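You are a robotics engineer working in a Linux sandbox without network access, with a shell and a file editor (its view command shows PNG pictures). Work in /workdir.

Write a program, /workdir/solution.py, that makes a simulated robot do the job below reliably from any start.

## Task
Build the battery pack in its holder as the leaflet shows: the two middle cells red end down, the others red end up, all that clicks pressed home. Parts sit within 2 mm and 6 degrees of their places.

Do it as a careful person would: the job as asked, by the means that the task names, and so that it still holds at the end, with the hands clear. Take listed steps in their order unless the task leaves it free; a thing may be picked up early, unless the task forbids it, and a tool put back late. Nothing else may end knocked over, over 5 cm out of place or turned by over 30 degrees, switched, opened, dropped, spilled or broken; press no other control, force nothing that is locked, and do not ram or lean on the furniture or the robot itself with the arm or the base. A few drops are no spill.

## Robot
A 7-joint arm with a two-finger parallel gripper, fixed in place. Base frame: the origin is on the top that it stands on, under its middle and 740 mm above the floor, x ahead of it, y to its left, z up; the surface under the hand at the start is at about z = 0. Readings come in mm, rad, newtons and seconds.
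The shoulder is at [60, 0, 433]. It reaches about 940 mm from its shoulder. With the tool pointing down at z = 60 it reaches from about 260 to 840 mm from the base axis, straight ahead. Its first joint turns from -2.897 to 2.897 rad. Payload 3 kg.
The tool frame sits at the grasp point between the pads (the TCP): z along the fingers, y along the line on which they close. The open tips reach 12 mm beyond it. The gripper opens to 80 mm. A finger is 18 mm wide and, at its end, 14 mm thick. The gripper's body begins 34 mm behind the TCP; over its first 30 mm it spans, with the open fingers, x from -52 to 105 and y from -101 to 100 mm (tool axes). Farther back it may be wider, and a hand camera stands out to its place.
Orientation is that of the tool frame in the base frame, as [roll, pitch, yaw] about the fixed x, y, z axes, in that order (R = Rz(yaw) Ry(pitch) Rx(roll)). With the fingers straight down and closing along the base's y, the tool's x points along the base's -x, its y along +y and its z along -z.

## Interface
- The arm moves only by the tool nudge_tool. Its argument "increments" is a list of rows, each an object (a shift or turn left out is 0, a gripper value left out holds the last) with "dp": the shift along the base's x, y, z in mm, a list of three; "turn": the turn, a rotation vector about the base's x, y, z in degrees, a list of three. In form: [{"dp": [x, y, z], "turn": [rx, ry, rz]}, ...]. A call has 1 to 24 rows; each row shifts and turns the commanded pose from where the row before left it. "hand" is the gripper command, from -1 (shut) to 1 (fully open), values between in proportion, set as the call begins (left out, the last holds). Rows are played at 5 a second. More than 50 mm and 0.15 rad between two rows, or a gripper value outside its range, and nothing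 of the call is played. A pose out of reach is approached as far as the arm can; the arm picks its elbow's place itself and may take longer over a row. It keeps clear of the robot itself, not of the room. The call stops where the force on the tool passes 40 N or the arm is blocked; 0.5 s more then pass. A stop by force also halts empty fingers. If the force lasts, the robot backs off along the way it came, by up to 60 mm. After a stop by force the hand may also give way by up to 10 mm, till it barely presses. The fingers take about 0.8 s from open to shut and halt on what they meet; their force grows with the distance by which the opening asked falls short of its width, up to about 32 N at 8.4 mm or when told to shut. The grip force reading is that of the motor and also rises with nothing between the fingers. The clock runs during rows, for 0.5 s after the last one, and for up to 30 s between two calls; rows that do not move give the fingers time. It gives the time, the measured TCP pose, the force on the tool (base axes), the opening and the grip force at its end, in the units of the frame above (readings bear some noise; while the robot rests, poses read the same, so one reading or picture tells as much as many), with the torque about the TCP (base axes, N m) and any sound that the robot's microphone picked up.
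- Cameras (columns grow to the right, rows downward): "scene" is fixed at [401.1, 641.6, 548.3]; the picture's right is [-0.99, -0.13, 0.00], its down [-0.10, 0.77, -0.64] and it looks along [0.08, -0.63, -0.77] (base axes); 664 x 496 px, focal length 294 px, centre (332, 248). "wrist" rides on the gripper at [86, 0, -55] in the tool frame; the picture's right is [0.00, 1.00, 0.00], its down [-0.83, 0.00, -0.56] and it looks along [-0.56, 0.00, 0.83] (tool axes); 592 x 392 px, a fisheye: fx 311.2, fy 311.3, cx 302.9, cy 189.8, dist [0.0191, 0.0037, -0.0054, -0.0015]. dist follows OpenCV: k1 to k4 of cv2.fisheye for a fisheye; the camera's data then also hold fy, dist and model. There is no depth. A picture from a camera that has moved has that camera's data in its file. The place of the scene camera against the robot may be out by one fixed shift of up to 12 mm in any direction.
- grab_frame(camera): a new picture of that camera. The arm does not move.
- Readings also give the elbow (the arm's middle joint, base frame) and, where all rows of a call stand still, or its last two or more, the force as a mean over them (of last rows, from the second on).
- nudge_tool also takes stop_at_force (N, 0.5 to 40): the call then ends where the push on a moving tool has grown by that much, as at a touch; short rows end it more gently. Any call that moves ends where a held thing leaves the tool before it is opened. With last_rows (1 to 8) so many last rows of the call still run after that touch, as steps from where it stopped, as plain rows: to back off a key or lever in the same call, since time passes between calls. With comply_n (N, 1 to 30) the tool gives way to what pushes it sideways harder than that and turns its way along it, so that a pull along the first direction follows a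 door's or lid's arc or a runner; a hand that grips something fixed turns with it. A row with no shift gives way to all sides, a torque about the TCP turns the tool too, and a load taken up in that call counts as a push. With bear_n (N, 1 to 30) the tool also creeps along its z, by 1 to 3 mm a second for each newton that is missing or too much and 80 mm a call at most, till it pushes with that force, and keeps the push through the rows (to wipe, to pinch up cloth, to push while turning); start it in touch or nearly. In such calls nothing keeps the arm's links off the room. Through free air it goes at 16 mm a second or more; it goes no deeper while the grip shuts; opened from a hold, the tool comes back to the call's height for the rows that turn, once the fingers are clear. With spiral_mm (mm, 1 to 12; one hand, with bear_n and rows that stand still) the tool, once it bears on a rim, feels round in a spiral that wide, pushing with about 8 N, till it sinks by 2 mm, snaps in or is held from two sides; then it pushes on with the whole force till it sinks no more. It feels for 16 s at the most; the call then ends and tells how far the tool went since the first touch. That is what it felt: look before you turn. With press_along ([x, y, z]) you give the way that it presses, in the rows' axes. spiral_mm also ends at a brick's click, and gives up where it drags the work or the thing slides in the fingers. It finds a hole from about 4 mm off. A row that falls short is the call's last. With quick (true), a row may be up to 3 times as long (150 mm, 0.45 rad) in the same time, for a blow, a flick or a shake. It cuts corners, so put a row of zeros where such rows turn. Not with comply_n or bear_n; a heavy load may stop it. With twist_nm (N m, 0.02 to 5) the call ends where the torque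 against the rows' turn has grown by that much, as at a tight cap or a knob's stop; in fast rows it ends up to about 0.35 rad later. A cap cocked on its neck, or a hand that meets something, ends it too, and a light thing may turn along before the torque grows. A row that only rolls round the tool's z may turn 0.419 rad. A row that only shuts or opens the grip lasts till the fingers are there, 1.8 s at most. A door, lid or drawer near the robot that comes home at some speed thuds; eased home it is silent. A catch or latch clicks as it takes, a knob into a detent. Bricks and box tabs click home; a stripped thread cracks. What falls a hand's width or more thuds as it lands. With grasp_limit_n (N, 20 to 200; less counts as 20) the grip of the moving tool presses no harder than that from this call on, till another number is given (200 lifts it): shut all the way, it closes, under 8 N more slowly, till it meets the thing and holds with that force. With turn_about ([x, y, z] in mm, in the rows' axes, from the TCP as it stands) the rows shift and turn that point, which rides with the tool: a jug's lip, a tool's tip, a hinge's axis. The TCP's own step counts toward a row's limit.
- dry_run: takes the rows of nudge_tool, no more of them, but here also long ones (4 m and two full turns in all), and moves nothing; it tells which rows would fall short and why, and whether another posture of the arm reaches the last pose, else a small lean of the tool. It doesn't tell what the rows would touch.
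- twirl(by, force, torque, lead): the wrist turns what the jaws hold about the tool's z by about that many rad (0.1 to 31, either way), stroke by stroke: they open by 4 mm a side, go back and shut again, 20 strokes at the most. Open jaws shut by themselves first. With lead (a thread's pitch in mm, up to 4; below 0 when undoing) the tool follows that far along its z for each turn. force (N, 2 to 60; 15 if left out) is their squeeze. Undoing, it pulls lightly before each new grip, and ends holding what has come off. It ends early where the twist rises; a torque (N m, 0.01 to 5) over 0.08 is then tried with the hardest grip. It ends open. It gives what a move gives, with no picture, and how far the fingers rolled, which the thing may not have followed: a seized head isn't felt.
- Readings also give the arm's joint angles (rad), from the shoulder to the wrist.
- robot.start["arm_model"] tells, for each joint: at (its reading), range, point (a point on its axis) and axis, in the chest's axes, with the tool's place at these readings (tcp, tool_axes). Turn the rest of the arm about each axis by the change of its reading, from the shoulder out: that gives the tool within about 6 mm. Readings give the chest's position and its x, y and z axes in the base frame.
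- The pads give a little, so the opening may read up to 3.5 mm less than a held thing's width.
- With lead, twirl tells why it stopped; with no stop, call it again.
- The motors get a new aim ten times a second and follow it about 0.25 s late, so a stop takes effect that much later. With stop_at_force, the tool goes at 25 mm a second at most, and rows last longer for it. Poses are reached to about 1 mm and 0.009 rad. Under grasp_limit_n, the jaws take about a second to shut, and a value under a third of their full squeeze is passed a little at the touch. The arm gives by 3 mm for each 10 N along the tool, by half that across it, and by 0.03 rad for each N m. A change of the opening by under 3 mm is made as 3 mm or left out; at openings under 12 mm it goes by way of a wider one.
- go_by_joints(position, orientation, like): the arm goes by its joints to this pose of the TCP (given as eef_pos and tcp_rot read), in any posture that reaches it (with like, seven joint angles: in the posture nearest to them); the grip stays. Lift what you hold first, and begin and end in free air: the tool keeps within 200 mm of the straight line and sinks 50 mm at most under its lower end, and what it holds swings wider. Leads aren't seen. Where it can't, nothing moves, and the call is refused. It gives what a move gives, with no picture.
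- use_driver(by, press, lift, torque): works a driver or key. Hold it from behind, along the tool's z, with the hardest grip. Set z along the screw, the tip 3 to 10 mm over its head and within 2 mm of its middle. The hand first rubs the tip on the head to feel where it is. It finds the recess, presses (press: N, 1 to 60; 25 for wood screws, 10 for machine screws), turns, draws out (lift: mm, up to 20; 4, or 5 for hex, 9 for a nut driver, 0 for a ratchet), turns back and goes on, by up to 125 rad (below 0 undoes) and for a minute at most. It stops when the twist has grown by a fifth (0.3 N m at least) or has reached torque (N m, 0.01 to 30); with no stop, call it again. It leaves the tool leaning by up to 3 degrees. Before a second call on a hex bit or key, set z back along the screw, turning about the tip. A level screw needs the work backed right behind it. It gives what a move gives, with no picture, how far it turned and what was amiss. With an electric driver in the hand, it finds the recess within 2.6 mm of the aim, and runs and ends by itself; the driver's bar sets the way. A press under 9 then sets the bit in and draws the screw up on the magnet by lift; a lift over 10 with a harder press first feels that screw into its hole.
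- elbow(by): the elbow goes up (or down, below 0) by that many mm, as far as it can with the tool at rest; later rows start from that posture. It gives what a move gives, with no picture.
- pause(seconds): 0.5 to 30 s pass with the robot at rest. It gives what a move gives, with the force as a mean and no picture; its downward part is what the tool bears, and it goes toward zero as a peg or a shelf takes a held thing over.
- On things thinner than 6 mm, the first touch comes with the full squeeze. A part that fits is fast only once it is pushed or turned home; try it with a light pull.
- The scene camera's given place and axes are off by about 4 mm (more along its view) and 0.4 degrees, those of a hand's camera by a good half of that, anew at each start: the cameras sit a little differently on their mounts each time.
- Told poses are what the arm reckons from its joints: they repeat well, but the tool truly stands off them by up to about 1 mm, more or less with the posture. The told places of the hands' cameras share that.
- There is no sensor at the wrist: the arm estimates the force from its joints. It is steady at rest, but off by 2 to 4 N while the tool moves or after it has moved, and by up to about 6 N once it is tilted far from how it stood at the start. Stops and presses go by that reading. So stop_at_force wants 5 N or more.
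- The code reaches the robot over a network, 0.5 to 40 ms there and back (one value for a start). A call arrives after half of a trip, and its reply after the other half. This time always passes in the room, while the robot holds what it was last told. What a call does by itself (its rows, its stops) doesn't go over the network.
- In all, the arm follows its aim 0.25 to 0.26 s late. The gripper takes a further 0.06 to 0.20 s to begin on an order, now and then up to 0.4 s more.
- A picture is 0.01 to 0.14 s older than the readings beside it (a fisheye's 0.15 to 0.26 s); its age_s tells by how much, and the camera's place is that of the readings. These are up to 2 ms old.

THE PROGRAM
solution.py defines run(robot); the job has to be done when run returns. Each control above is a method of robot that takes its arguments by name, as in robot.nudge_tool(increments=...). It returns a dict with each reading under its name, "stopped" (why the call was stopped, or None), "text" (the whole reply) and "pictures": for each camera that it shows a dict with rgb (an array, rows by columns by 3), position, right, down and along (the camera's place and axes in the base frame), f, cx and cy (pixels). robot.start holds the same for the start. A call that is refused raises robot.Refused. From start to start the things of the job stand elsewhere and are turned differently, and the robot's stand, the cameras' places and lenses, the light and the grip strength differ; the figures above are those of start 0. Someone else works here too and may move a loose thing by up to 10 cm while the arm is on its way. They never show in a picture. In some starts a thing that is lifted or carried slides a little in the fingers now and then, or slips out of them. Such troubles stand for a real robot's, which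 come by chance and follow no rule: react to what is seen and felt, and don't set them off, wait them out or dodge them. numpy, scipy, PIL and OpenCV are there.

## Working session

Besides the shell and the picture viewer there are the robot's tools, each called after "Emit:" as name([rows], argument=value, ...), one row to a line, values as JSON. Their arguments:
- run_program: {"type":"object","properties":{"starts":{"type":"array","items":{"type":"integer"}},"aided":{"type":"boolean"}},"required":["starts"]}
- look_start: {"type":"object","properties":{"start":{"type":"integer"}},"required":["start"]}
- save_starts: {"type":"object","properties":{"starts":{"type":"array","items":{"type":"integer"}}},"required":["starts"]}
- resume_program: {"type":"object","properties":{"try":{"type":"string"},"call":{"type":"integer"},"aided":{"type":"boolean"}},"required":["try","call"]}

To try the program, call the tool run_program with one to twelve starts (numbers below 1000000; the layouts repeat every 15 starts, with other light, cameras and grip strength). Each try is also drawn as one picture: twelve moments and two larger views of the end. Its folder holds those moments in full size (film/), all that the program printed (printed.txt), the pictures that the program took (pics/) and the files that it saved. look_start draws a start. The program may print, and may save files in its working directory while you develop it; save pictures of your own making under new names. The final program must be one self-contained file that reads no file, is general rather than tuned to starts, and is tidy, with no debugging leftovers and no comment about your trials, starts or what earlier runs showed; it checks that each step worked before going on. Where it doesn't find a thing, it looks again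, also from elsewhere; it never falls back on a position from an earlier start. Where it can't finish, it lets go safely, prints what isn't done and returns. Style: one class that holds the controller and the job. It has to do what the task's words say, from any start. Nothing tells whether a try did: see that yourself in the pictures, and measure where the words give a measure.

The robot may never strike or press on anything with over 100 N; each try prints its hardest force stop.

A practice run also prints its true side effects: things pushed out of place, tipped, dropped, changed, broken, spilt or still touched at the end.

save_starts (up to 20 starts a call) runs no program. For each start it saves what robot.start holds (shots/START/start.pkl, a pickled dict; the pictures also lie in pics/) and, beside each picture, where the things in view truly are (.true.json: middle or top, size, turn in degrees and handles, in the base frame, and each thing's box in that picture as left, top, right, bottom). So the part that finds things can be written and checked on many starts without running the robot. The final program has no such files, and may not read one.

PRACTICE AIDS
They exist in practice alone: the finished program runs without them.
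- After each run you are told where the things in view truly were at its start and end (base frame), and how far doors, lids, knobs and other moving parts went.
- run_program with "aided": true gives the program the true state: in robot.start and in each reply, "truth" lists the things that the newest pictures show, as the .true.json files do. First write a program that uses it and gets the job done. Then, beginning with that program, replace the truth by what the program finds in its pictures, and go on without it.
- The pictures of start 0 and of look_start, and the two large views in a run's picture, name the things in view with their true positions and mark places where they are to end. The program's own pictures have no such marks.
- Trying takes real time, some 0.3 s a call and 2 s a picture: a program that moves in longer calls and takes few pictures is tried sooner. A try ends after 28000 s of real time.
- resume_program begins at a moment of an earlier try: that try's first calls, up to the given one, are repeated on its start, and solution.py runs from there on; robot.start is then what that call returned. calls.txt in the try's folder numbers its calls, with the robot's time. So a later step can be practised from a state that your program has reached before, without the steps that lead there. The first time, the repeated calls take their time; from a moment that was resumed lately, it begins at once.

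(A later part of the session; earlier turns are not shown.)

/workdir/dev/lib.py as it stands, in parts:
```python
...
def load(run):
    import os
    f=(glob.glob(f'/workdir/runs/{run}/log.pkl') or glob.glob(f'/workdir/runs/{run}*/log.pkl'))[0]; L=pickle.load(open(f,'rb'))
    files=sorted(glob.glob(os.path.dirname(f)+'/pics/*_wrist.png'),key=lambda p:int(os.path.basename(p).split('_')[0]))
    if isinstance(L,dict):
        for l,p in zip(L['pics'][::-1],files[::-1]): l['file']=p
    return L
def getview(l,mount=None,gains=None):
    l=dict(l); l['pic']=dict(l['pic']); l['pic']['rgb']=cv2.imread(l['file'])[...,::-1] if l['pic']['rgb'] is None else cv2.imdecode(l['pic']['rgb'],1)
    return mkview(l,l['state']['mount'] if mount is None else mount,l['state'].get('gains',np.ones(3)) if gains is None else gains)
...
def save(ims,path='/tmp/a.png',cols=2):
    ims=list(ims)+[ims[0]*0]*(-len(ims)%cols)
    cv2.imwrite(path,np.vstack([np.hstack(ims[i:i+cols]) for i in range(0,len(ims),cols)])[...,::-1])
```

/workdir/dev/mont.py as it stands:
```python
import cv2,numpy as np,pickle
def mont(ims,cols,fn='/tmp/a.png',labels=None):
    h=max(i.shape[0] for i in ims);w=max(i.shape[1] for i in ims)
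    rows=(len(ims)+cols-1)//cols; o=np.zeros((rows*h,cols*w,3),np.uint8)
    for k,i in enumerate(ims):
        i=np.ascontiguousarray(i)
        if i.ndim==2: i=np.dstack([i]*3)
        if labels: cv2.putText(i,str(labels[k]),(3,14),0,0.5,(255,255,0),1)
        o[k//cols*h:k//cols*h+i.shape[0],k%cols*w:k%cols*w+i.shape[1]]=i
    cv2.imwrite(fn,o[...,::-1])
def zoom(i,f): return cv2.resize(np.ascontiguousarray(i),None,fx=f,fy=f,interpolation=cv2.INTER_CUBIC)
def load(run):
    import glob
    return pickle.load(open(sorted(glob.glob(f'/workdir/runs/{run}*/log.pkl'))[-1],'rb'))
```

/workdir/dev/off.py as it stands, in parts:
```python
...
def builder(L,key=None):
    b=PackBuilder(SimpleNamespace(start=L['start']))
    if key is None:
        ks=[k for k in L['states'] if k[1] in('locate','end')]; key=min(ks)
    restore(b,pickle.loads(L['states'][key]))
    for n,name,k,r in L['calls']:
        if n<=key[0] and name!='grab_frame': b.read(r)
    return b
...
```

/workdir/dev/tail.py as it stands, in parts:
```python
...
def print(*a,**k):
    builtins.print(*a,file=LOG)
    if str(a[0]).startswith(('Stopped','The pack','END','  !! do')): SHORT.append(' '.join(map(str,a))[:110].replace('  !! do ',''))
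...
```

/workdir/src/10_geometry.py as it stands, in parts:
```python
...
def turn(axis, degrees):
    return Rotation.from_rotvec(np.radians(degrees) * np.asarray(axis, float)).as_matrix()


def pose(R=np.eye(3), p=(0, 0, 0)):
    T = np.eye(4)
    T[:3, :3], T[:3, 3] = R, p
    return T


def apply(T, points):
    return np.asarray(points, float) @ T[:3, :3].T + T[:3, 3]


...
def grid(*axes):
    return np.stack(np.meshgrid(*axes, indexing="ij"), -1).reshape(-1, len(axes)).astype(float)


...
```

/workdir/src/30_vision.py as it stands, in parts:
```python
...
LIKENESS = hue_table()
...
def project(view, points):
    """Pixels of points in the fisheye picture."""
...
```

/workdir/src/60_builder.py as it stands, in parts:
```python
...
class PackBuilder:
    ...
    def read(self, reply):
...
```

```bash
cd /workdir && sed -n 331,742p src/60_builder.py
```

```text
            room = self.hand_room(poses, widths[rows], gaps, points)
            for back in BACK / 2, BACK:
                good = room > .7
                room[good] = np.minimum(room[good], self.hand_room(poses[good] @ pose(p=-Z * back), widths[rows[good]],
                                                                  gaps[good], points))
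            limit = np.minimum(q - self.arm.low, self.arm.high - q).min(1, initial=.3) - np.maximum(abs(q[:, 4]) - 1.2, 0) / 2
            worth = merit[rows] + .25 * np.log(np.maximum(room, .01)) + gaps / 20 + limit - abs(q - self.q).sum(1) / 30
            worth[room <= .7] = -np.inf
            if judge and np.isfinite(worth).any():
                worth[np.isfinite(worth)] += judge(rows[np.isfinite(worth)])
            best = [(rows[k], gaps[k], worth[k]) for k in np.argsort(-worth) if np.isfinite(worth[k])]
            if best:
                return best
        return []

    def plan_insertion(self, thing, task, ignore=()):
        """A grasp with which the thing can go straight to its seat, if there is one."""
        G, widths, _, merit = pinches(thing.name, thing.T, self.bench)
        seats = np.array([self.holder.T @ task.seat @ pose(turn(Z, yaw)) for yaw in task.yaws])
        tilts = np.degrees(np.arccos(np.clip(-G[:, :3, 2] @ task.seat[2, :3], -1, 1)))
        keep = (tilts < task.tilt + 1) & (G[:, :3, :3] @ SIGHT @ task.seat[2, :3] < -.5)
        if task.tilt < 45:
            keep &= norm(G[:, :2] @ [0, 0, 8, 1], axis=1) < (26 if thing.name == "board" else 4)
        G, widths, merit, chosen = G[keep], widths[keep], (merit - tilts / 40)[keep], {}
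        points = self.obstacles(seats[0, :3, 3], thing, *ignore)

        def judge(rows):
            unique, back = np.unique(rows, return_inverse=True)
            poses = (seats @ G[unique, None]).reshape(-1, 4, 4)
            poses[:, 2, 3] += task.early
            q, good = self.reach(poses)
            good[good] = self.reach(shifted(poses[good], Z * (task.entry + 25)))[1]
            room = np.zeros(len(poses))
            room[good] = self.hand_room(poses[good], widths[unique].repeat(len(seats))[good], np.full(good.sum(), 3.5), points)
            worth = np.where(room > .9, .25 * np.log(np.clip(room, .01, 3)) - abs(q[:, 6] - .5) / 20, -np.inf)
            worth = worth.reshape(len(unique), -1)
            chosen.update(zip(unique, worth.argmax(1)))
            return worth.max(1)[back]

        for row, gap, _ in self.usable(thing, G, widths, merit, ignore, judge)[:1]:
            return SimpleNamespace(G=G[row], width=widths[row], gap=gap, place=seats[chosen[row]], square=True)

    def handlings(self, thing, upward, turning, ignore=(), ways=pinches):
        """Usable grasps, each with the way that the thing then lies when it is put down at the origin.

        They leave it lying as it does or, with turning, turn it a quarter towards upward (+1 or -1)."""
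        G, widths, swings, merit = (np.repeat(a, 2, 0) for a in ways(thing.name, thing.T, self.bench))
        tilts = -swings % 90 - np.resize([0, 90], len(G))
        tools = np.array([pose(tool_turn(0, tilt)) for tilt in np.arange(-90, 90, 7.5)])[np.int32(tilts / 7.5 + 12)]
        lying = tools @ inv(G)
        tools[:, :3, 3] = -(lying @ np.r_[thing.shape.middle, 1])[:, :3] * [1, 1, 0]
        tools[:, 2, 3] = self.bench - bottom(thing.shape, lying)
        stable = (abs(lying[:, 2, :3] @ np.array([R[2] for R in RESTS[thing.name]]).T) > .99).any(1)
        drop = np.maximum(self.bench + 1.1 - bottom(hand_shape(0, 0, 4), tools), 0)
        good = (stable | is_round(thing.shape)) & (abs(tilts) < 55) & (drop < (.1 if is_round(thing.shape) else 6))
        gain = np.round(lying[:, 2, 2] - np.round(thing.T[2, 2])) * upward * (thing.name != "fuse")
        rows = np.flatnonzero(good & (gain > 0 if turning else (gain == 0) & (lying[:, 2, :3] @ thing.T[2, :3] > .6)))
        merit, plans = merit - abs(tilts) / 150 - drop / 10, {}
        for row, gap, _ in self.usable(thing, G[rows], widths[rows], merit[rows], ignore):
            k = rows[row]
            plans.setdefault((tilts[k], widths[k]), SimpleNamespace(
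                G=G[k], width=widths[k], gap=gap, place=tools[k] @ inv(G[k]), drop=drop[k], square=ways is pinches))
        return list(plans.values())

    def plan_shift(self, thing, task=None, keep_off=(), ignore=(), ways=pinches):
        """A grasp and a free place to put the thing down, if possible one from which it is nearer to its step."""
        for turning in True, False:
            fallback = None
            for plan in self.handlings(thing, task.seat[2, 2] if task else 0, turning, ignore, ways)[:6]:
                for place in self.free_places(thing, plan, keep_off):
                    found = SimpleNamespace(**{**vars(plan), "place": shifted(place, Z * plan.drop)})
                    fallback = fallback or found
                    if not task or all(self.helps(thing, task, nudged(place, [0, 0, -.3, 0, 0, error], place[:3, 3]))
                                       for error in (-.12, .12)):
                        return found
            if fallback:
                return fallback

    def helps(self, thing, task, T):
        """Whether a thing that lay in this pose could go in, or be turned further for its step."""
        here, thing.T = thing.T, T
        plan = self.plan_insertion(thing, task) or self.handlings(thing, task.seat[2, 2], True)
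        thing.T = here
        return bool(plan)

    def free_places(self, thing, plan, keep_off):
        """A few poses in which a plan can leave a thing on the bench, turned in different ways."""
        spots = apply(self.holder.T, grid(np.arange(-400, 401, 16), np.arange(-160, 201, 16), [0])) * [1, 1, 0]
        spots = spots[abs(norm(spots, axis=1) - 550) < 190]
        points = self.obstacles(self.holder.T[:3, 3], thing, reach=2000)
        size = norm(apply(plan.place, thing.shape.skin)[:, :2], axis=1).max()
        free = cKDTree(points[points[:, 2] < 120, :2]).query(spots[:, :2])[0] - size
        cost = -np.minimum(free, 80) + norm(spots - thing.T[:3, 3], axis=1) / 25 + abs(norm(spots, axis=1) - 540) / 12
        cost += self.rng.uniform(0, 8, len(spots))
        for other in keep_off:
            cost += np.maximum(170 - norm(spots - other.T[:3, 3], axis=1), 0)
        cost[free < 12], places = np.inf, []
        while len(places) < 8 and np.isfinite(cost.min()):
            spot = spots[cost.argmin()]
            cost[norm(spots - spot, axis=1) < 30] = np.inf
            yaws = np.degrees(np.arctan2(spot[1], spot[0] - 60)) + np.array([90, -90, 50, -50, 130, -130, 0, 180])
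            yaws += self.rng.uniform(-10, 10)
            poses = np.array([pose(turn(Z, yaw), spot) @ plan.place for yaw in yaws])
            tools, near, ones = poses @ plan.G, points[norm(points - spot, axis=1) < 330], np.ones(len(yaws))
            q, good = self.reach(shifted(tools, Z * 30))
            good &= self.reach(tools)[1] & (self.hand_room(shifted(tools, Z * 9), plan.width * ones, 6 * ones, near + Z * 9) > 4)
            order = np.argsort(np.arange(len(yaws)) // 2 + abs(q[:, 6] - self.q[6]) / 10)
            places += list(poses[order][good[order]])
        return places[:8]

    def in_the_way(self, thing, plan):
        """The loose things that leave the hand no room for a plan."""
        poses, both = np.array([thing.T, plan.place]) @ plan.G, np.ones(2)
        return [other for other in self.movable(thing)
                if self.hand_room(poses, plan.width * both, plan.gap * both, apply(other.T, other.shape.skin)).min() < 1]

    # ------------------------------------------------------------ handling

    def pick(self, thing, plan):
        """Takes a thing up with a planned grasp, after a last look at it."""
        self.grip(max(plan.width + 2 * plan.gap, 14))
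        self.travel(thing.T @ plan.G @ pose(p=-Z * BACK))
        view, others = self.look(), self.scenery(thing)
        T = fit(thing.shape, thing.T, [view], others, thing.T, [1.5, 1.5, .2, .1, .1, 2], (5, 3, 2))
        if quality(thing.shape, T, [backdrop(view, others)], others) < .7 * LEAST.get(thing.name, .4):
            raise RuntimeError(f"the {thing.name} is no longer where it was")
        thing.T, grasp = T, T @ plan.G
        free = (self.slide(grasp @ pose(p=-Z * 30), 80) and self.slide(grasp @ pose(p=-Z * 5), 25, stop_at_force=7)
                and self.slide(grasp, 8, stop_at_force=6))
        if not free and norm(grasp[:3, 3] - self.tcp[:3, 3]) > 2.5:
            self.back_off()
            raise RuntimeError(f"the fingers met something on the way to the {thing.name}")
        if free and apply(T, thing.shape.skin)[:, 2].max() < self.bench + 6:   # so thin that the tips must touch the bench
            self.slide(shifted(grasp, -Z * 4), 4, stop_at_force=5)
        if not self.pinch(thing, plan):
            self.grip(plan.width + 2 * plan.gap)
            self.back_off()
            raise RuntimeError(f"the fingers missed the {thing.name}")
        thing.in_hand, thing.width, thing.origin, self.held = inv(self.tcp) @ T, self.opening, T, thing
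        thing.in_hand[1, 3] = inv(plan.G)[1, 3]
        self.slide(shifted(self.aim, Z * 25), 50)

    def pinch(self, thing, plan):
        """Shuts the fingers, lightly on what is soft; tells whether they hold the thing."""
        if thing.name in SOFT:
            self.grip(plan.width - 3)
            return self.grip(plan.width - 3) and self.reply["gripper_force"] > 1.5
        return self.grip(0) and max(plan.width - 4 if plan.square else .3 * plan.width, 1) < self.opening < plan.width + 2

    def back_off(self, by=40):
        self.slide(shifted(self.aim @ pose(p=-Z * 5), Z * by), 80)

    def let_go(self, gap=5):
        thing, self.held = self.held, None
        self.grip(max(self.opening + 2 * gap + 1 + 3 * (thing.name in SOFT), 14))

    def check_hold(self, view):
        """Measures how the held thing sits between the pads, as it was or slid and swung; gives how far it has moved."""
        thing, others, pads = self.held, self.scenery(self.held), self.tcp[:3, 1]
        axes, pivot = np.c_[unit(np.cross(pads, Z)), pads, Z], apply(inv(thing.in_hand), 5 * Z)
        still = fit(thing.shape, thing.T, [view], others, thing.T, [.5, 1, .1, .3, .3, .5], (4, 2), view.T[:3, :3])
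        slid = fit(thing.shape, thing.T, [view], others, thing.T, [.6, .4, 3.5, .5, 4, 1], (28, 12, 5, 2), axes, pivot)
        support = [edge_support(thing.shape, T, [view], others) for T in (still, slid)]
        self.note("hold", thing, still, slid, support, view)
        T = slid if support[1] > support[0] + .08 else still
        moved = norm(np.cross(apply(T - thing.T, thing.shape.middle), pads))
        thing.T, thing.in_hand = T, inv(self.tcp) @ T
        return moved

    def put_down(self, place):
        """Sets the held thing down."""
        thing = self.held
        self.travel(shifted(place, Z * 30) @ inv(thing.in_hand))
        self.check_hold(self.look())
        goal = place @ inv(thing.in_hand)
        if self.slide(shifted(goal, Z * 5), 25, stop_at_force=7):
            self.slide(shifted(goal, -Z * 2), 5, stop_at_force=5)
        self.let_go()
        self.back_off()

    def line_up(self, task, seat):
        """Measures the held part and what it goes onto in one picture; gives the tool's pose at the seat."""
        view = self.look()
        moved = self.check_hold(view)
        if abs(self.opening - self.held.width) > 2.5 or (task.name in TIGHT and moved > .8):
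            raise RuntimeError(f"the {self.held.name} has moved in the fingers")
        bases = [thing for thing in self.known() if thing.name in task.bases]
        moves = [fit(base.shape, base.T, [view], self.scenery(base), base.T, [1, 1, .2, .1, .1, .5], (8, 4, 2))
                 @ inv(base.T) @ seat for base in bases]
        seen = pose(Rotation.from_matrix([T[:3, :3] for T in moves]).mean().as_matrix(), np.mean(moves, 0)[:3, 3])
        self.note("base", bases, seat, seen, view)
        return seen @ inv(self.held.in_hand)

    def push(self, goal, force):
        """Pushes straight down in small steps, till the part clicks or the force is reached."""
        start, idle = self.tcp[:3, 3], self.force
        for _ in range(30):
            drift = self.tcp[:3, 3] - start - (self.force - idle) / STIFFNESS
            if (self.clicked or self.force[2] > force or self.tcp[2, 3] < goal[2, 3] - 3
                    or not self.slide(shifted(self.aim, -.7 * drift * [1, 1, 0] - 1.2 * Z), 10)):
                return

    def sink(self, task, goal):
        """Lowers the held part into its seat, feeling for the way where it meets a rim; tells whether it went in."""
        depth = goal[2, 3] + task.early + min(task.entry / 2, 3) + task.snaps
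        self.slide(shifted(goal, Z * (task.early or -3)), 6, stop_at_force=8)
        self.note("sunk", goal)
        for feel in False, True:
            if feel:
                self.call("nudge_tool", increments=[{"dp": [0, 0, 0]}] * 3, bear_n=10, spiral_mm=3, press_along=[0, 0, -1])
                self.aim = self.tcp
                self.note("spiral", goal)
            if task.name in TIGHT:
                self.push(goal, 27)
                self.note("pushed", goal)
                self.slide(self.tcp, 25)
            if self.tcp[2, 3] < depth or self.clicked:
                return True
        return False

    def insert(self, task, seat):
        """Brings the held part over its seat, lines it up by sight, sets it in and lets go."""
        thing = self.held
        for _ in range(3):
            self.travel(shifted(seat, Z * (task.entry + 25)) @ inv(thing.in_hand))
            lags = [self.tcp - self.aim]
            for above, speed in (6, 25), (3, 15):
                goal = self.line_up(task, seat)
                self.slide(shifted(goal, Z * (task.entry + above)), speed, stop_at_force=7)
                lags.append(self.tcp - self.aim)
            if self.sink(task, shifted(goal, -np.mean(lags, 0)[:3, 3] * [.8, .8, 0])):
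                self.let_go(3)
                self.back_off()
                thing.T = seat
                return
            self.slide(shifted(goal, Z * (task.entry + 22)), 40)
        raise RuntimeError(f"the {thing.name} would not go in")

    def press(self, thing, task, seat):
        """Pushes a part down with the fingertips; gives how far above its seat it ends."""
        seat, hand = shifted(seat, (thing.T - seat)[:3, 3] * [1, 1, 0]), hand_shape(task.spread, task.spread)
        own, rest = apply(seat, thing.shape.skin), self.obstacles(seat[:3, 3], thing)
        spots = apply(seat, grid(np.arange(-36, 37, 2), [0], [0]))
        poses = np.array([pose(self.holder.T[:3, :3] @ tool_turn(yaw), spot) for spot in spots for yaw in (0, 180, 90, -90)])
        for P in poses:
            under = abs(apply(inv(P), own)[:, :2]) - [0, task.spread / 2]
            P[2, 3] = own[((under >= 0) & (under < [7, 11])).all(1), 2].max(initial=0) + 12.3
        q, good = self.reach(poses)
        good &= (clearance(hand, shifted(poses, Z * .8), rest) > 0) & (poses[:, 2, 3] > 13)
        if not good.any():
            raise RuntimeError(f"the fingertips can't get at the {thing.name}")
        cost = norm((poses - seat)[:, :2, 3], axis=1) + abs(q[:, 6] - self.q[6]) / 3 + 1e3 * ~good
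        goal = poses[np.argmin(cost + 2 * (abs(poses[:, :3, 1] @ seat[:3, 1]) < .5))]
        proud = max((thing.T - seat)[2, 3], 0)
        self.grip(task.spread)
        self.travel(shifted(goal, Z * (proud + 25)))
        if self.slide(shifted(goal, Z * (proud + 5)), 25, stop_at_force=7):
            self.slide(shifted(goal, -Z * 3), 6, stop_at_force=6)
        self.push(goal, 31 if task.snaps else 20)
        left = self.tcp[2, 3] - goal[2, 3]
        self.note("pressed", goal)
        self.slide(shifted(goal, Z * (proud + 30)), 60)
        self.grip(50)
        return left

    # ------------------------------------------------------------ the job

    def shift(self, thing, task=None, keep_off=()):
        """Puts a thing down at a free place, or else moves one that is in its way."""
        for ways in pinches, corner_pinches:
            plan = self.plan_shift(thing, task if ways is pinches else None, keep_off, (), ways)
            if plan:
                self.pick(thing, plan)
                return self.put_down(plan.place)
            if len(keep_off) < 4 and self.make_way(
                    thing, self.plan_shift(thing, None, keep_off, self.movable(thing), ways), keep_off):
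                return
        raise RuntimeError(f"no way was found to take the {thing.name}")

    def movable(self, thing):
        """The loose things that this one doesn't lie on."""
        return [other for other in self.loose(thing) if not lies_on(thing, other)]

    def make_way(self, thing, plan, keep_off=()):
        """Moves a thing that is in the way of a plan; tells whether there was one."""
        blockers = self.in_the_way(thing, plan) if plan else []
        if blockers:
            blocker = max(blockers, key=lambda other: apply(other.T, other.shape.skin)[:, 2].max())
            self.locate(blocker)
            self.shift(blocker, None, [thing, *(keep_off or [self.holder])])
        return bool(blockers)

    def uncover(self):
        """Takes flat parts off whatever they lie on, and looks for what they hid."""
        leaning = [thing for thing in self.things if thing.name in LEANING]
        if any(thing.T is None for thing in leaning):
            self.survey(close=True)
        for thing in leaning:
            for _ in range(3):
                if thing.T is None or self.lies_high(thing):
                    self.locate(thing)
                if self.lies_high(thing):
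                    self.shift(thing, None, [self.holder, SimpleNamespace(T=thing.T)])
        for close in False, True:
            if any(thing.T is None for thing in self.things):
                self.survey(close)

    def lies_high(self, thing):
        return bottom(thing.shape, thing.T) > 4 or any(lies_on(thing, other) for other in self.known(thing))

    def nearest_seat(self, thing, task):
        """The one of a step's seats that a part is turned most like, and how far it is beside, above and turned from it."""
        seats = [self.holder.T @ task.seat @ pose(turn(Z, yaw)) for yaw in task.yaws]
        seat = min(seats, key=lambda seat: angle(seat, thing.T))
        off = apply(thing.T, thing.shape.middle) - apply(seat, thing.shape.middle)
        lean = np.degrees(np.arccos(min(seat[:3, 2] @ thing.T[:3, 2], 1)))
        return seat, norm(off[:2]), off[2], lean if is_round(thing.shape) else angle(seat, thing.T)

    def inspect(self, thing):
        """Measures a part that should be in its seat, from two sides."""
        shape, others = thing.shape, self.scenery(thing)
        views = self.look_twice(apply(thing.T, shape.middle) + Z * .4 * (shape.high - shape.low)[2])
        T = fit(shape, thing.T, views, others, thing.T, [1, 1, 2, 1.5, 1.5, 1.5], (10, 5, 2))
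        score = quality(shape, T, [backdrop(view, others) for view in views], others)
        self.note("inspect", thing, T, score)
        if score > .8 * LEAST.get(thing.name, .4):
            thing.T = T
        else:
            self.locate(thing)

    def settle(self, thing, task):
        """Whether a part is home, after pressing it if it has to click or stands proud."""
        seat, beside, above, turned = self.nearest_seat(thing, task)
        if not self.clicked:
            if beside > 4 or turned > 7 or above > max(task.early + 2, .7 * task.entry + task.snaps):
                return False
            if task.snaps or above > 1.2:
                if self.press(thing, task, seat) > (.6 if task.snaps else 1.2) and not self.clicked:
                    self.inspect(thing)
                    return False
        thing.T, thing.loose = seat, False
        return True

    def choose(self, task):
        """The part for a step: a lost one first, else the one that is nearest to going in."""
        def cost(thing):
            if thing.T is None:
                return -1e4
            beside = self.nearest_seat(thing, task)[1]
            return abs(norm(thing.T[:3, 3]) - 540) - 500 * thing.T[2, 2] * task.seat[2, 2] - 2000 * (beside < 80)
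        return min([thing for thing in self.named(task.name) if thing.loose], key=cost)

    def do(self, task):
        """Carries out a step of the leaflet."""
        for _ in range(8):
            thing = self.choose(task)
            self.locate(thing)
            if self.settle(thing, task):
                return
            plan = self.plan_insertion(thing, task)
            if plan:
                self.pick(thing, plan)
                self.insert(task, plan.place)
                self.inspect(thing)
                if self.settle(thing, task):
                    return
            elif not self.make_way(thing, self.plan_insertion(thing, task, self.movable(thing))):
                self.shift(thing, task)
        raise RuntimeError(f"the {task.name} is not in its place")

    def recover(self):
        """Puts back what is held and lifts the hand clear."""
        try:
            if self.held:
                self.put_down(self.held.origin)
        except RuntimeError:
            if self.held:
                self.let_go()
        self.slide(shifted(self.aim, Z * max(150 - self.aim[2, 3], 0)), 80)

    def persist(self, action, *arguments):
        """Tries something till it works; where it keeps failing, the bench is looked over anew."""
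        for self.failures in range(12):
            try:
                if self.failures in (3, 6, 9) and self.holder.T is not None:
                    self.survey()
                return action(*arguments)
            except RuntimeError as trouble:
                failure = trouble
                self.recover()
        raise failure

    def build(self, first=0, last=99):
        """The whole job."""
        left = STEPS[first:last]
        try:
            if not first:
                for action in self.find_holder, self.survey, self.uncover:
                    self.persist(action)
            while left:
                self.clicked = False
                self.persist(self.do, left[0])
                left.pop(0)
            print("The pack is built.")
        except (RuntimeError, self.robot.Refused) as trouble:
            self.recover()
            print(f"Stopped, as {trouble}. Not done: {', '.join(task.name for task in left)}.")
        self.slide(shifted(self.aim, Z * max(250 - self.aim[2, 3], 0)))


def run(robot):
    PackBuilder(robot).build()
```

```bash
cd /workdir && cat dev/lib.py dev/off.py dev/surv.py dev/tail.py dev/make.py; ls runs | tail -20; ls runs/028_start55 | head -20
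```

```text
import sys,time,glob,pickle; sys.path.insert(0,'/workdir/dev')
from mont import *
for f in sorted(glob.glob('/workdir/src/[0-8]*.py')): exec(compile(open(f).read(),f,'exec'))
np.set_printoptions(precision=2,suppress=True,linewidth=200)
NM={'pack foot':'foot','lower cell spacer':'lower spacer','lithium cell':'cell','upper cell spacer':'upper spacer','wide bus plate':'wide bus plate','narrow bus plate':'narrow bus plate','insulating plate':'insulating plate','protection board':'board','red fuse':'fuse','charge indicator':'indicator','pack sleeve':'sleeve','pack lid':'lid'}
HOLD={0:(551,197,180),1:(502,57,0),3:(548,197,180),6:(402,55,0),8:(433,-280,-45),13:(424,-280,-45),5:(525,-253,135)}
def flat(x,y,yaw,z=0): return pose(turn(Z,yaw),[x,y,z])
def mkview(l,mount=np.eye(4),gains=np.ones(3)): return make_view(l['pic'],mount,gains,(hand_shape(round(l['w']),round(l['w'])),pose(l['R'],l['p'])))
def draw(view,shape,T,z=200,r=None,others=[],label=None,pad=6):
    e=model_edges(shape,T,view,others); c=project(view,apply(T,shape.middle)); r=r or int(shape.radius*311/norm(apply(T,shape.middle)-view.T[:3,3]))+pad
    k=z/(2*r)
    im=cv2.warpAffine(view.rgb.astype('uint8'),np.array([[k,0,-k*(c[0]-r)],[0,k,-k*(c[1]-r)]]),(int(z),int(z)),flags=cv2.INTER_CUBIC); im=(255*(im/255.)**.7).astype('uint8')
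    for p,pl in zip(e.pixel,e.plain): cv2.circle(im,tuple(((p-c+r)*k*16).astype(int)),6,(255,255,0) if pl else (255,0,255),-1,cv2.LINE_AA,4)
    if label: cv2.putText(im,label,(2,12),0,.42,(255,255,255),1,cv2.LINE_AA)
    return im
def overlay(view,things):
    im=(255*(view.rgb/255.)**.7).astype('uint8')
    for sh,T in things:
        e=model_edges(sh,T,view,[])
        for p in e.pixel[~e.plain]: cv2.circle(im,tuple((p*16).astype(int)),4,(255,0,255),-1,cv2.LINE_AA,4)
    return im
def load(run):
    import os
    f=(glob.glob(f'/workdir/runs/{run}/log.pkl') or glob.glob(f'/workdir/runs/{run}*/log.pkl'))[0]; L=pickle.load(open(f,'rb'))
    files=sorted(glob.glob(os.path.dirname(f)+'/pics/*_wrist.png'),key=lambda p:int(os.path.basename(p).split('_')[0]))
    if isinstance(L,dict):
        for l,p in zip(L['pics'][::-1],files[::-1]): l['file']=p
    return L
def getview(l,mount=None,gains=None):
    l=dict(l); l['pic']=dict(l['pic']); l['pic']['rgb']=cv2.imread(l['file'])[...,::-1] if l['pic']['rgb'] is None else cv2.imdecode(l['pic']['rgb'],1)
    return mkview(l,l['state']['mount'] if mount is None else mount,l['state'].get('gains',np.ones(3)) if gains is None else gains)
def pic(L,n): return [l for l in L['pics'] if l['n']==n][0]
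def things_of(S): return [(SHAPES[t['name']],t['T']) for t in S['things'] if t['T'] is not None]
def crop(view,things,box=(190,130,420,350),k=3,gamma=.6):
    x0,y0,x1,y1=box
    im=cv2.resize(view.rgb[y0:y1,x0:x1].astype('uint8'),None,fx=k,fy=k,interpolation=cv2.INTER_CUBIC); im=(255*(im/255.)**gamma).astype('uint8')
    for i,(sh,T) in enumerate(things):
        if sh.radius>130: continue
        e=model_edges(sh,T,view,things[:i]+things[i+1:])
        for p,pl in zip(e.pixel,e.plain): cv2.circle(im,tuple((((p-[x0,y0]+.5)*k-.5)*16).astype(int)),8,(255,255,0) if pl else (255,0,255),-1,cv2.LINE_AA,4)
    return im
def save(ims,path='/tmp/a.png',cols=2):
    ims=list(ims)+[ims[0]*0]*(-len(ims)%cols)
    cv2.imwrite(path,np.vstack([np.hstack(ims[i:i+cols]) for i in range(0,len(ims),cols)])[...,::-1])
exec(open('/workdir/dev/lib.py').read())
SURV={0:'020',1:'020',2:'020',5:'020',6:'020',13:'020',3:'021',4:'021',7:'021',8:'021',9:'021',10:'022',11:'022',14:'022'}
ALL=['%s_start%d'%(r,s) for s,r in SURV.items()]+['023_start%d'%s for s in (27,17,19,29)]
def restore(b,S):
    for t,d in zip(b.things,S['things']): vars(t).update(d)
    b.gains=S.get('gains',np.ones(3)); b.mount,b.bench=S['mount'],S['bench']; b.aim=S.get('aim',b.aim); b.held=b.things[S['held'][0]] if S['held'] else None
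def builder(L,key=None):
    b=PackBuilder(SimpleNamespace(start=L['start']))
    if key is None:
        ks=[k for k in L['states'] if k[1] in('locate','end')]; key=min(ks)
    restore(b,pickle.loads(L['states'][key]))
    for n,name,k,r in L['calls']:
        if n<=key[0] and name!='grab_frame': b.read(r)
    return b
def layout(s): return builder(load('%s_start%d/'%(SURV[s],s)+'../%s_start%d'%(SURV[s],s)))
def layout(s): return builder(load('%s_start%d'%(SURV[s],s) if s!=12 else '023_start27'))
def ptext(t,r):
    if not r: return 'NONE'
    P=t.T@r.G; return 'w%.0f g%.0f %s tilt %.0f cam %+.0f'%(r.width,r.gap,r.G[:3,3].round(0),np.degrees(np.arccos(np.clip(-P[2,2],-1,1))),np.degrees(np.arcsin(P[2,0])))
"""surv.py RUN.. | i.. : redo the first survey offline and compare with truth"""
exec(open('/workdir/dev/off.py').read())
NM['dust cap']='cap'; NM['cell board']='rack'; NM['parts board']='tray'
for a in sys.argv[1:]:
    run=ALL[int(a)] if a.isdigit() and len(a)<3 else a
    L=load(run); n0=min(k[0] for k in L['states'] if k[1]=='survey'); b=builder(L,(n0,'survey')); t0=time.time()
    b.gains=white_balance(b.holder.T,[getview(l,b.mount,np.ones(3)) for l in L['pics'] if l['n']<=n0])
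    ls=[l for l in L['pics'] if l['n']>n0][:8]; views=[getview(l,b.mount,b.gains) for l in ls]
    truth=[t for l in ls for t in l['truth'] or []]
    for name in dict.fromkeys(SEARCH_ORDER): b.find(name,views)
    out=[]
    for t in b.things[4:]:
        if t.T is None: out.append('%s:MISSING'%t.name); continue
        c=apply(t.T,t.shape.middle); others=b.scenery(t); q=quality(t.shape,t.T,nearest_views([backdrop(v,others) for v in views],c,3),others)
        tr=[u for u in truth if NM.get(u['name'],u['name'])==t.name]; d=min([norm(c-u['centre']) for u in tr],default=0)
        if q<LEAST.get(t.name,.4)+.12 or d>4 or t.name=='board': out.append('%s:%.2f%s'%(t.name,q,' OFF %.0f'%d if d>4 else ''))
    print(run,'%.0fs'%(time.time()-t0),b.gains,' | '.join(out),flush=True)


# ================= development only
import pickle, time, traceback, base64, zlib
np.set_printoptions(precision=2, suppress=True, linewidth=200)
NM={'dust cap':'cap','pack foot':'foot','lower cell spacer':'lower spacer','lithium cell':'cell','upper cell spacer':'upper spacer','protection board':'board','red fuse':'fuse','charge indicator':'indicator','pack sleeve':'sleeve','pack lid':'lid'}
import builtins,sys
LOG=open('log.txt','w',1)
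def print(*a,**k):
    builtins.print(*a,file=LOG)
    if str(a[0]).startswith(('Stopped','The pack','END','  !! do')): SHORT.append(' '.join(map(str,a))[:110].replace('  !! do ',''))
SHORT=[]; T0=time.time()
class Spy:
    def __init__(s, robot): s.r=robot; s.start=robot.start; s.Refused=robot.Refused; s.n=CFG.get('call',0); s.b=None; s.pics=[]; s.truth=[]; s.calls=[]; s.wait=0
    def __getattr__(s, name):
        def f(**k):
            t=time.time(); s.n+=1
            if s.n>CFG.get('call',0)+int(CFG.get('cap',1900)) or t-T0>int(CFG.get('secs',5400)): raise KeyboardInterrupt
            try: d=getattr(s.r,name)(**k)
            except s.Refused as e: print('     ',s.n,name,'REFUSED',e,np.array(k.get('position',0)),np.array(k.get('like',0)),'from',s.b.q); raise
            pass; s.wait+=time.time()-t
            if 'truth' in d: s.truth=d['truth']
            rec={a:b for a,b in d.items() if a not in('pictures','truth')}; s.calls.append((s.n,name,k,rec))
            if name=='grab_frame':
                P=dict(d['pictures'][k['camera']]); P['rgb']=None
                s.pics.append(dict(n=s.n,pic=P,p=s.b.tcp[:3,3],R=s.b.tcp[:3,:3],w=s.b.opening,truth=d.get('truth'),state=state(s.b)))
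                return d
            extra=d['text'].split('\n'); extra=[l for l in extra if l.split(':')[0] not in d and not l.startswith(('stopped','joints')) or l.startswith('heard')]
            if (d['stopped'] and 'changed by' not in d['stopped']) or (extra and name!='grab_frame') or s.b.verbose: print('     ',s.n,name,{a:b for a,b in k.items() if a not in('increments','position','like','orientation')},np.array(d['eef_pos']),'F',np.array(d['ft_force']),'w',d['gripper_width'],(d['stopped'] or '')[:40],' | '.join(extra))
            return d
        return f
def state(b):
    return dict(aim=b.aim,mount=b.mount,bench=b.bench,held=[i for i,t in enumerate(b.things) if t is b.held],
                things=[{k:v for k,v in vars(t).items() if k not in('shape','views')} for t in b.things],
                **{k:getattr(b,k) for k in KEEP if hasattr(b,k)})
KEEP=('gains',)
def restore(b,S):
    for t,d in zip(b.things,S['things']): vars(t).update(d)
    b.mount,b.bench=S['mount'],S['bench']; b.aim=S.get('aim',b.aim); b.held=b.things[S['held'][0]] if S['held'] else None
    for k in KEEP:
        if k in S: setattr(b,k,S[k])
def show(b,t):
    if t.T is None: return t.name+' missing'
    c=apply(t.T,t.shape.middle); s='%s c=%s up=%s yaw %.1f'%(t.name,c.round(1),t.T[2,:3].round(2),np.degrees(np.arctan2(t.T[1,0],t.T[0,0])))
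    tr=[u for u in b.robot.truth if NM.get(u['name'],u['name'])==t.name]
    if tr: u=min(tr,key=lambda u:norm(c-u['centre'])); s+=' truth d=%s yaw %s tilt %s'%((c-u['centre']).round(1),u['yaw'],u['tilt'])
    return s
def wrap(name,after=None,verbose=False):
    old=getattr(PackBuilder,name)
    def f(b,*a,**k):
        t0=time.time(); n0=b.robot.n; w0=b.robot.wait; b.states[n0,name]=pickle.dumps(state(b)); v=b.verbose; b.verbose=v or verbose
        if name=='do': print('=== do',STEPS.index(a[0]) if False else [s is a[0] for s in STEPS].index(True),a[0].name,'call',n0,'t %.0f'%b.reply['time_s'])
        try: r=old(b,*a,**k)
        except RuntimeError as e: print('  !!',name,e); raise
        finally: b.verbose=v
        if after and after(b,r,*a): print('  %s@%d'%(name,n0),after(b,r,*a),'[%.0fs]'%dt if (dt:=time.time()-t0-(b.robot.wait-w0))>4 else '')
        return r
    setattr(PackBuilder,name,f)
def plan_text(b,r,t,*a):
    if not r: return None
    P=t.T@r.G; s='w %.0f gap %.0f tcp(part) %s tilt %.0f cam %+.0f'%(r.width,r.gap,r.G[:3,3].round(1),np.degrees(np.arccos(min(-P[2,2],1))),np.degrees(np.arcsin(P[2,0])))
    return s+' -> %s up %s'%(r.place[:3,3].round(),r.place[2,:3].round())
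def hand_text(T): return '%s %s'%(T[:3,3].round(1),np.degrees(rotvec(T[:3,:3])).round(1))
wrap('find_holder',lambda b,r:'%s mount %s leaflet %s'%(show(b,b.holder),hand_text(b.mount),(inv(b.holder.T)@b.leaflet.T)[:3,3].round()))
wrap('survey',lambda b,r,*a:'missing %s'%[t.name for t in b.things if t.T is None])
wrap('search',lambda b,r,t:show(b,t))
wrap('locate',lambda b,r,t:show(b,t))
wrap('plan_insertion',plan_text); wrap('plan_shift',plan_text)
wrap('pick',lambda b,r,t,p:'w %.1f off %s'%(b.opening,hand_text(t.in_hand@p.G)))
def delta(b,t,T,R):
    c=apply(t.T,t.shape.middle); return '%s %s'%((R.T@(apply(T,t.shape.middle)-c)).round(1),np.degrees(R.T@rotvec(T[:3,:3]@t.T[:3,:3].T)).round(1))
def note(b,what,*a):
    H=inv(b.holder.T)
    if what=='hold':
        t,still,slid,sup,view=a; R=b.tcp[:3,:3]; c=apply(t.T,t.shape.middle)
        tr=[u for u in b.robot.truth if NM.get(u['name'],u['name'])==t.name]
        tr=(R.T@(min(tr,key=lambda u:norm(c-u['centre']))['centre']-c)).round(1) if tr else ''
        print('    hold@%d still %.2f %s | slid %.2f %s | true'%(b.robot.n,sup[0],delta(b,t,still,R),sup[1],delta(b,t,slid,R)),tr,'SLID' if sup[1]>sup[0]+.08 else '')
    elif what=='base':
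        bases,seat,seen,view=a; print('    base',(H[:3,:3]@(seen-seat)[:3,3]).round(1),'%.1f'%np.degrees(rotvec(seen[:3,:3]@seat[:3,:3].T))[2])
    elif what=='inspect':
        t,T,q=a; print('    inspect@%d q %.2f'%(b.robot.n,q),delta(b,t,T,b.holder.T[:3,:3]),show(b,t).partition('truth')[2])
    else: print('   ',what+'@%d'%b.robot.n,(H[:3,:3]@(b.tcp-a[0])[:3,3]).round(1),'F',np.array(b.reply['ft_force']))
PackBuilder.note=note
wrap('put_down',lambda b,r,*a:''); wrap('insert',lambda b,r,*a:'',CFG.get('verbose',False)); wrap('do')
def run(robot):
    spy=Spy(robot); b=PackBuilder(spy); spy.b=b; b.verbose=False; b.states={}; t0=time.time()
    try:
        if 'state' in CFG: restore(b,pickle.loads(base64.b64decode(CFG['state'])))
        globals()['b']=b; exec(CFG.get('code','b.build()'),globals())
    except (Exception,KeyboardInterrupt): traceback.print_exc(-2,file=sys.stdout); traceback.print_exc(file=LOG)
    b.states[spy.n,'end']=pickle.dumps(state(b))
    pickle.dump(dict(pics=spy.pics,states=b.states,calls=spy.calls,end=state(b),start={k:v for k,v in robot.start.items() if k!='pictures'}),open('log.pkl','wb'))
    print('END calls',spy.n,'real %.0f wait %.0f sim %.0f'%(time.time()-t0,spy.wait,b.reply['time_s']))
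    builtins.print(' | '.join(SHORT[-8:]))
"""make.py [final] | [code=...] [verbose=1] [from=RUN:CALL:METHOD]"""
import glob,sys,pickle,base64
src=''.join(open(f).read() for f in sorted(glob.glob('/workdir/src/*.py')))
if sys.argv[1:]!=['final']:
    cfg=dict(a.split('=',1) for a in sys.argv[1:])
    if 'code' in cfg and cfg['code'].endswith('.py'): cfg['code']=open(cfg['code']).read()
    if 'from' in cfg:
        r,n,m=cfg.pop('from').split(':'); cfg['call']=int(n)
        L=pickle.load(open(glob.glob(f'/workdir/runs/{r}*/log.pkl')[0],'rb')); cfg['state']=base64.b64encode(pickle.dumps(L['end']) if m=='end' else L['states'][int(n),m]).decode()
    src+='\nCFG=%r\n'%cfg+open('/workdir/dev/tail.py').read()
open('/workdir/solution.py','w').write(src); compile(src,'s','exec')
024_start19
025_start30
025_start33
025_start36
025_start38
025_start39
025_start43
026_start43
027_start43
028_start46
028_start47
028_start48
028_start49
028_start50
028_start51
028_start52
028_start53
028_start55
028_start56
028_start57
calls.txt
film
film.png
log.pkl
log.txt
pics
printed.txt
solution.py
```

```bash
cd /workdir && for d in runs/028_*; do echo $d; grep -i -m2 "leaflet" $d/log.txt | cut -c1-220; grep -i -h "leaflet" $d/*.txt | grep -i middle | head -2 | cut -c1-300; done
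```

```text
runs/028_start46
  find_holder@0 holder c=[499.4  53.4   7.5] up=[ 0. -0.  1.] yaw 0.1 mount [ 0.   1.1 -2.5] [-0.2  0.4  0. ] leaflet [ 10. 258.  -9.] [68s]
runs/028_start47
  find_holder@0 holder c=[ 549.7 -104.7    8.5] up=[ 0. -0.  1.] yaw -179.8 mount [-0.7  1.3 -0.6] [ 0.   0.3 -0. ] leaflet [ 33. 244.   0.] [69s]
runs/028_start48
  find_holder@0 holder c=[551.2 195.5   8.7] up=[-0. -0.  1.] yaw -179.9 mount [1.3 0.9 2.2] [0.  0.1 0.1] leaflet [132. 228.  -5.] [67s]
runs/028_start49
  find_holder@0 holder c=[550.1 195.5   8.4] up=[-0. -0.  1.] yaw 179.9 mount [-2.2 -1.1 -0.5] [-0.1  0.  -0. ] leaflet [ -1. 205.   1.] [73s]
runs/028_start50
  find_holder@0 holder c=[ 526.8 -251.4    9.3] up=[-0.  0.  1.] yaw 135.0 mount [-0.3 -1.6  2.7] [ 0.  -0.1  0.1] leaflet [ 36. 240.  10.] [68s]
runs/028_start51
  find_holder@0 holder c=[499.5  54.3   8.1] up=[-0. -0.  1.] yaw -0.0 mount [ 0.5 -0.2 -1.5] [ 0.2  0.2 -0. ] leaflet [-57. 245.   9.] [66s]
runs/028_start52
  find_holder@0 holder c=[ 550.1 -104.9    8.9] up=[-0.  0.  1.] yaw -180.0 mount [ 1.5  1.4 -1.9] [0.3 0.  0. ] leaflet [-29. 241.  11.] [80s]
runs/028_start53
  find_holder@0 holder c=[ 427.1 -279.2    8.4] up=[-0. -0.  1.] yaw -44.8 mount [0.7 0.8 3.6] [-0.1  0.7  0.1] leaflet [-129.  215.   -9.] [68s]
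runs/028_start55
  find_holder@0 holder c=[ 427.9 -279.4    8.4] up=[ 0. -0.  1.] yaw -44.9 mount [-1.1 -0.6  0.6] [-0.1  0.4 -0.1] leaflet [-13. 285.   1.] [63s]
runs/028_start56
  find_holder@0 holder c=[ 527.1 -250.8    8.3] up=[-0. -0.  1.] yaw 135.0 mount [1.7 1.4 1.3] [-0.1  0.1 -0.1] leaflet [ 78. 246.  -3.] [75s]
runs/028_start57
```

```bash
cd /workdir && cat runs/028_start55/printed.txt | head; ls shots | head -30; timeout 100 python - <<'E'
exec(open('/workdir/dev/lib.py').read())
for r in sorted(glob.glob('runs/028_*')):
    L=load(r[5:]); names={}
    for l in L['pics']:
        for t in l['truth'] or []: names.setdefault(t['name'],t)
    lf=[t for n,t in names.items() if 'leaf' in n]
    print(r,len(names),lf[:1])
print(list(names))
E
```

```text
The pack is built. | END calls 1137 real 2522 wait 1735 sim 1640
0
1
10
11
12
13
14
2
3
4
5
6
7
8
9
runs/028_start46 11 []
runs/028_start47 11 []
runs/028_start48 16 [{'name': 'leaflet', 'centre': [419.0, -126.0, 133.0], 'size': [420.0, 193.0, 265.0], 'yaw': 180.0, 'tilt': 0, 'foot_top_z': [0.0, 265.0]}]
runs/028_start49 12 []
runs/028_start50 15 [{'name': 'leaflet', 'centre': [261.0, -459.0, 133.0], 'size': [420.0, 193.0, 265.0], 'yaw': 130.0, 'tilt': 0, 'foot_top_z': [0.0, 265.0]}]
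runs/028_start51 12 []
runs/028_start52 12 []
runs/028_start53 11 []
runs/028_start55 16 [{'name': 'leaflet', 'centre': [724.0, -58.0, 133.0], 'size': [420.0, 193.0, 265.0], 'yaw': -42.0, 'tilt': 0, 'foot_top_z': [0.0, 265.0]}]
runs/028_start56 12 []
runs/028_start57 11 []
['pack foot', 'lower cell spacer', 'lithium cell', 'upper cell spacer', 'wide bus plate', 'narrow bus plate', 'insulating plate', 'protection board', 'red fuse', 'charge indicator', 'pack sleeve']
```

```bash
cd /workdir && timeout 100 python - <<'E'
import json,glob
for s in range(15):
    out=[]
    for f in glob.glob(f'shots/{s}/**/*.true.json',recursive=True):
        d=json.load(open(f)); d=d if isinstance(d,list) else d.get('things',d)
        for t in d:
            if 'leaf' in t['name']: out.append((t.get('centre') or t.get('middle'),t['size'],t['yaw']))
    print(s,out[:1])
E
timeout 200 python - <<'E'
exec(open('/workdir/dev/off.py').read())
ims=[]
for r in ('028_start55',):
    L=load(r); b=builder(L)
    print(b.holder.T,b.leaflet.T)
    for l in L['pics'][:4]:
        v=getview(l,b.mount,b.gains)
        im=(255*(v.rgb.clip(0,255)/255.)**.7).astype('uint8')
        pts=np.vstack([grid([-210,210],[0],range(0,297,8)),grid(range(-210,211,8),[0],[0,297])])
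        for p in project(v,apply(b.leaflet.T,pts)): cv2.circle(im,tuple((p*16).astype(int)),14,(255,0,255),-1,cv2.LINE_AA,4)
        ims.append(im)
save(ims)
E
```

```text
0 []
1 []
2 []
3 []
4 []
5 []
6 []
7 []
8 []
9 []
10 []
11 []
12 []
13 []
14 []
[[   0.71    0.71    0.    427.92]
 [  -0.71    0.71    0.   -279.33]
 [   0.     -0.      1.     -0.1 ]
 [   0.      0.      0.      1.  ]] [[  0.57   0.72   0.4  620.42]
 [ -0.82   0.5    0.28 -68.18]
 [  0.    -0.48   0.87   0.61]
 [  0.     0.     0.     1.  ]]
```

View /tmp/a.png

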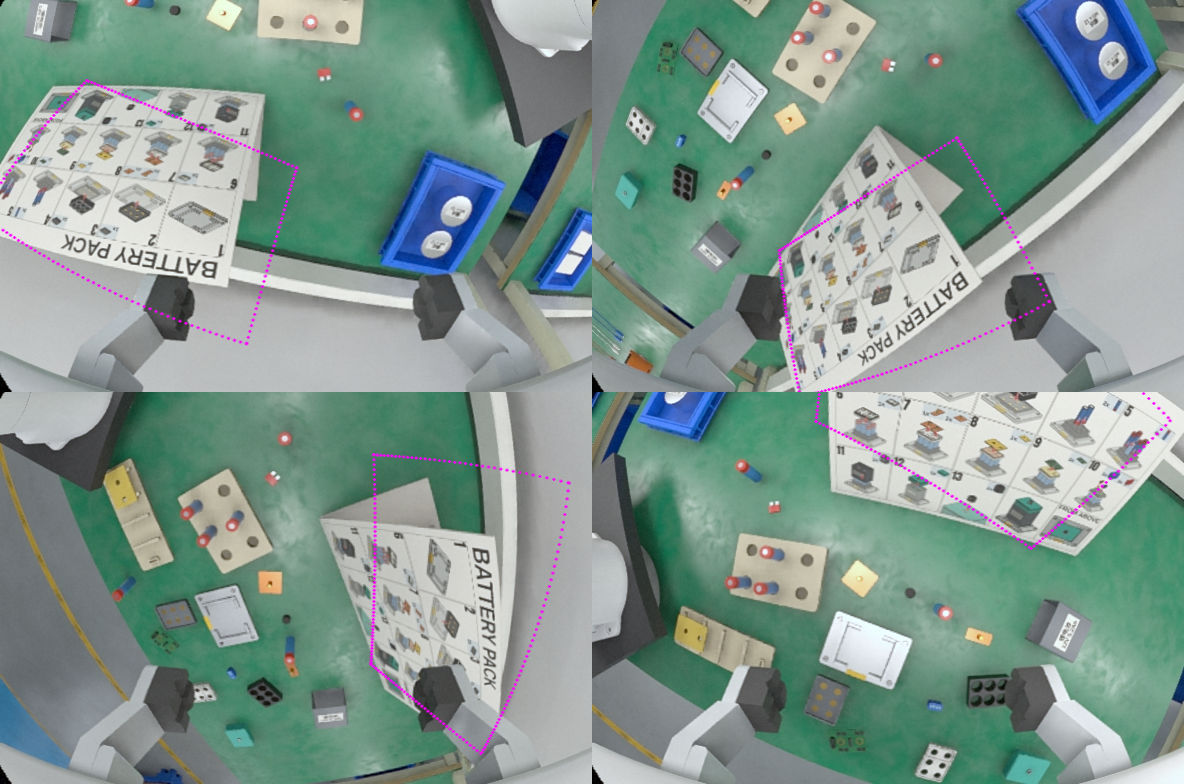

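```bash
cd /workdir && cat > /tmp/lf.py <<'E'
exec(open('/workdir/dev/off.py').read())
L=load('028_start55'); b=builder(L)
views=[getview(l,b.mount,b.gains) for l in L['pics'][:4]]
T=b.holder.T@pose(turn(Z,3)@turn(X,-27),(53,270,2))
ims=[]
for v in views:
    im=(255*(v.rgb.clip(0,255)/255.)**.7).astype('uint8')
    g=LIKENESS[v.tint,0]
    im[...,1]=np.maximum(im[...,1]*.6,g*255)
    pts=np.vstack([grid([-210,210],[0],range(0,297,8)),grid(range(-210,211,8),[0],[0,297])])
    for p in project(v,apply(T,pts)): cv2.circle(im,tuple((p*16).astype(int)),14,(255,0,255),-1,cv2.LINE_AA,4)
    ims.append(im)
save(ims)
E
timeout 100 python /tmp/lf.py
```

```text
(no output)
```

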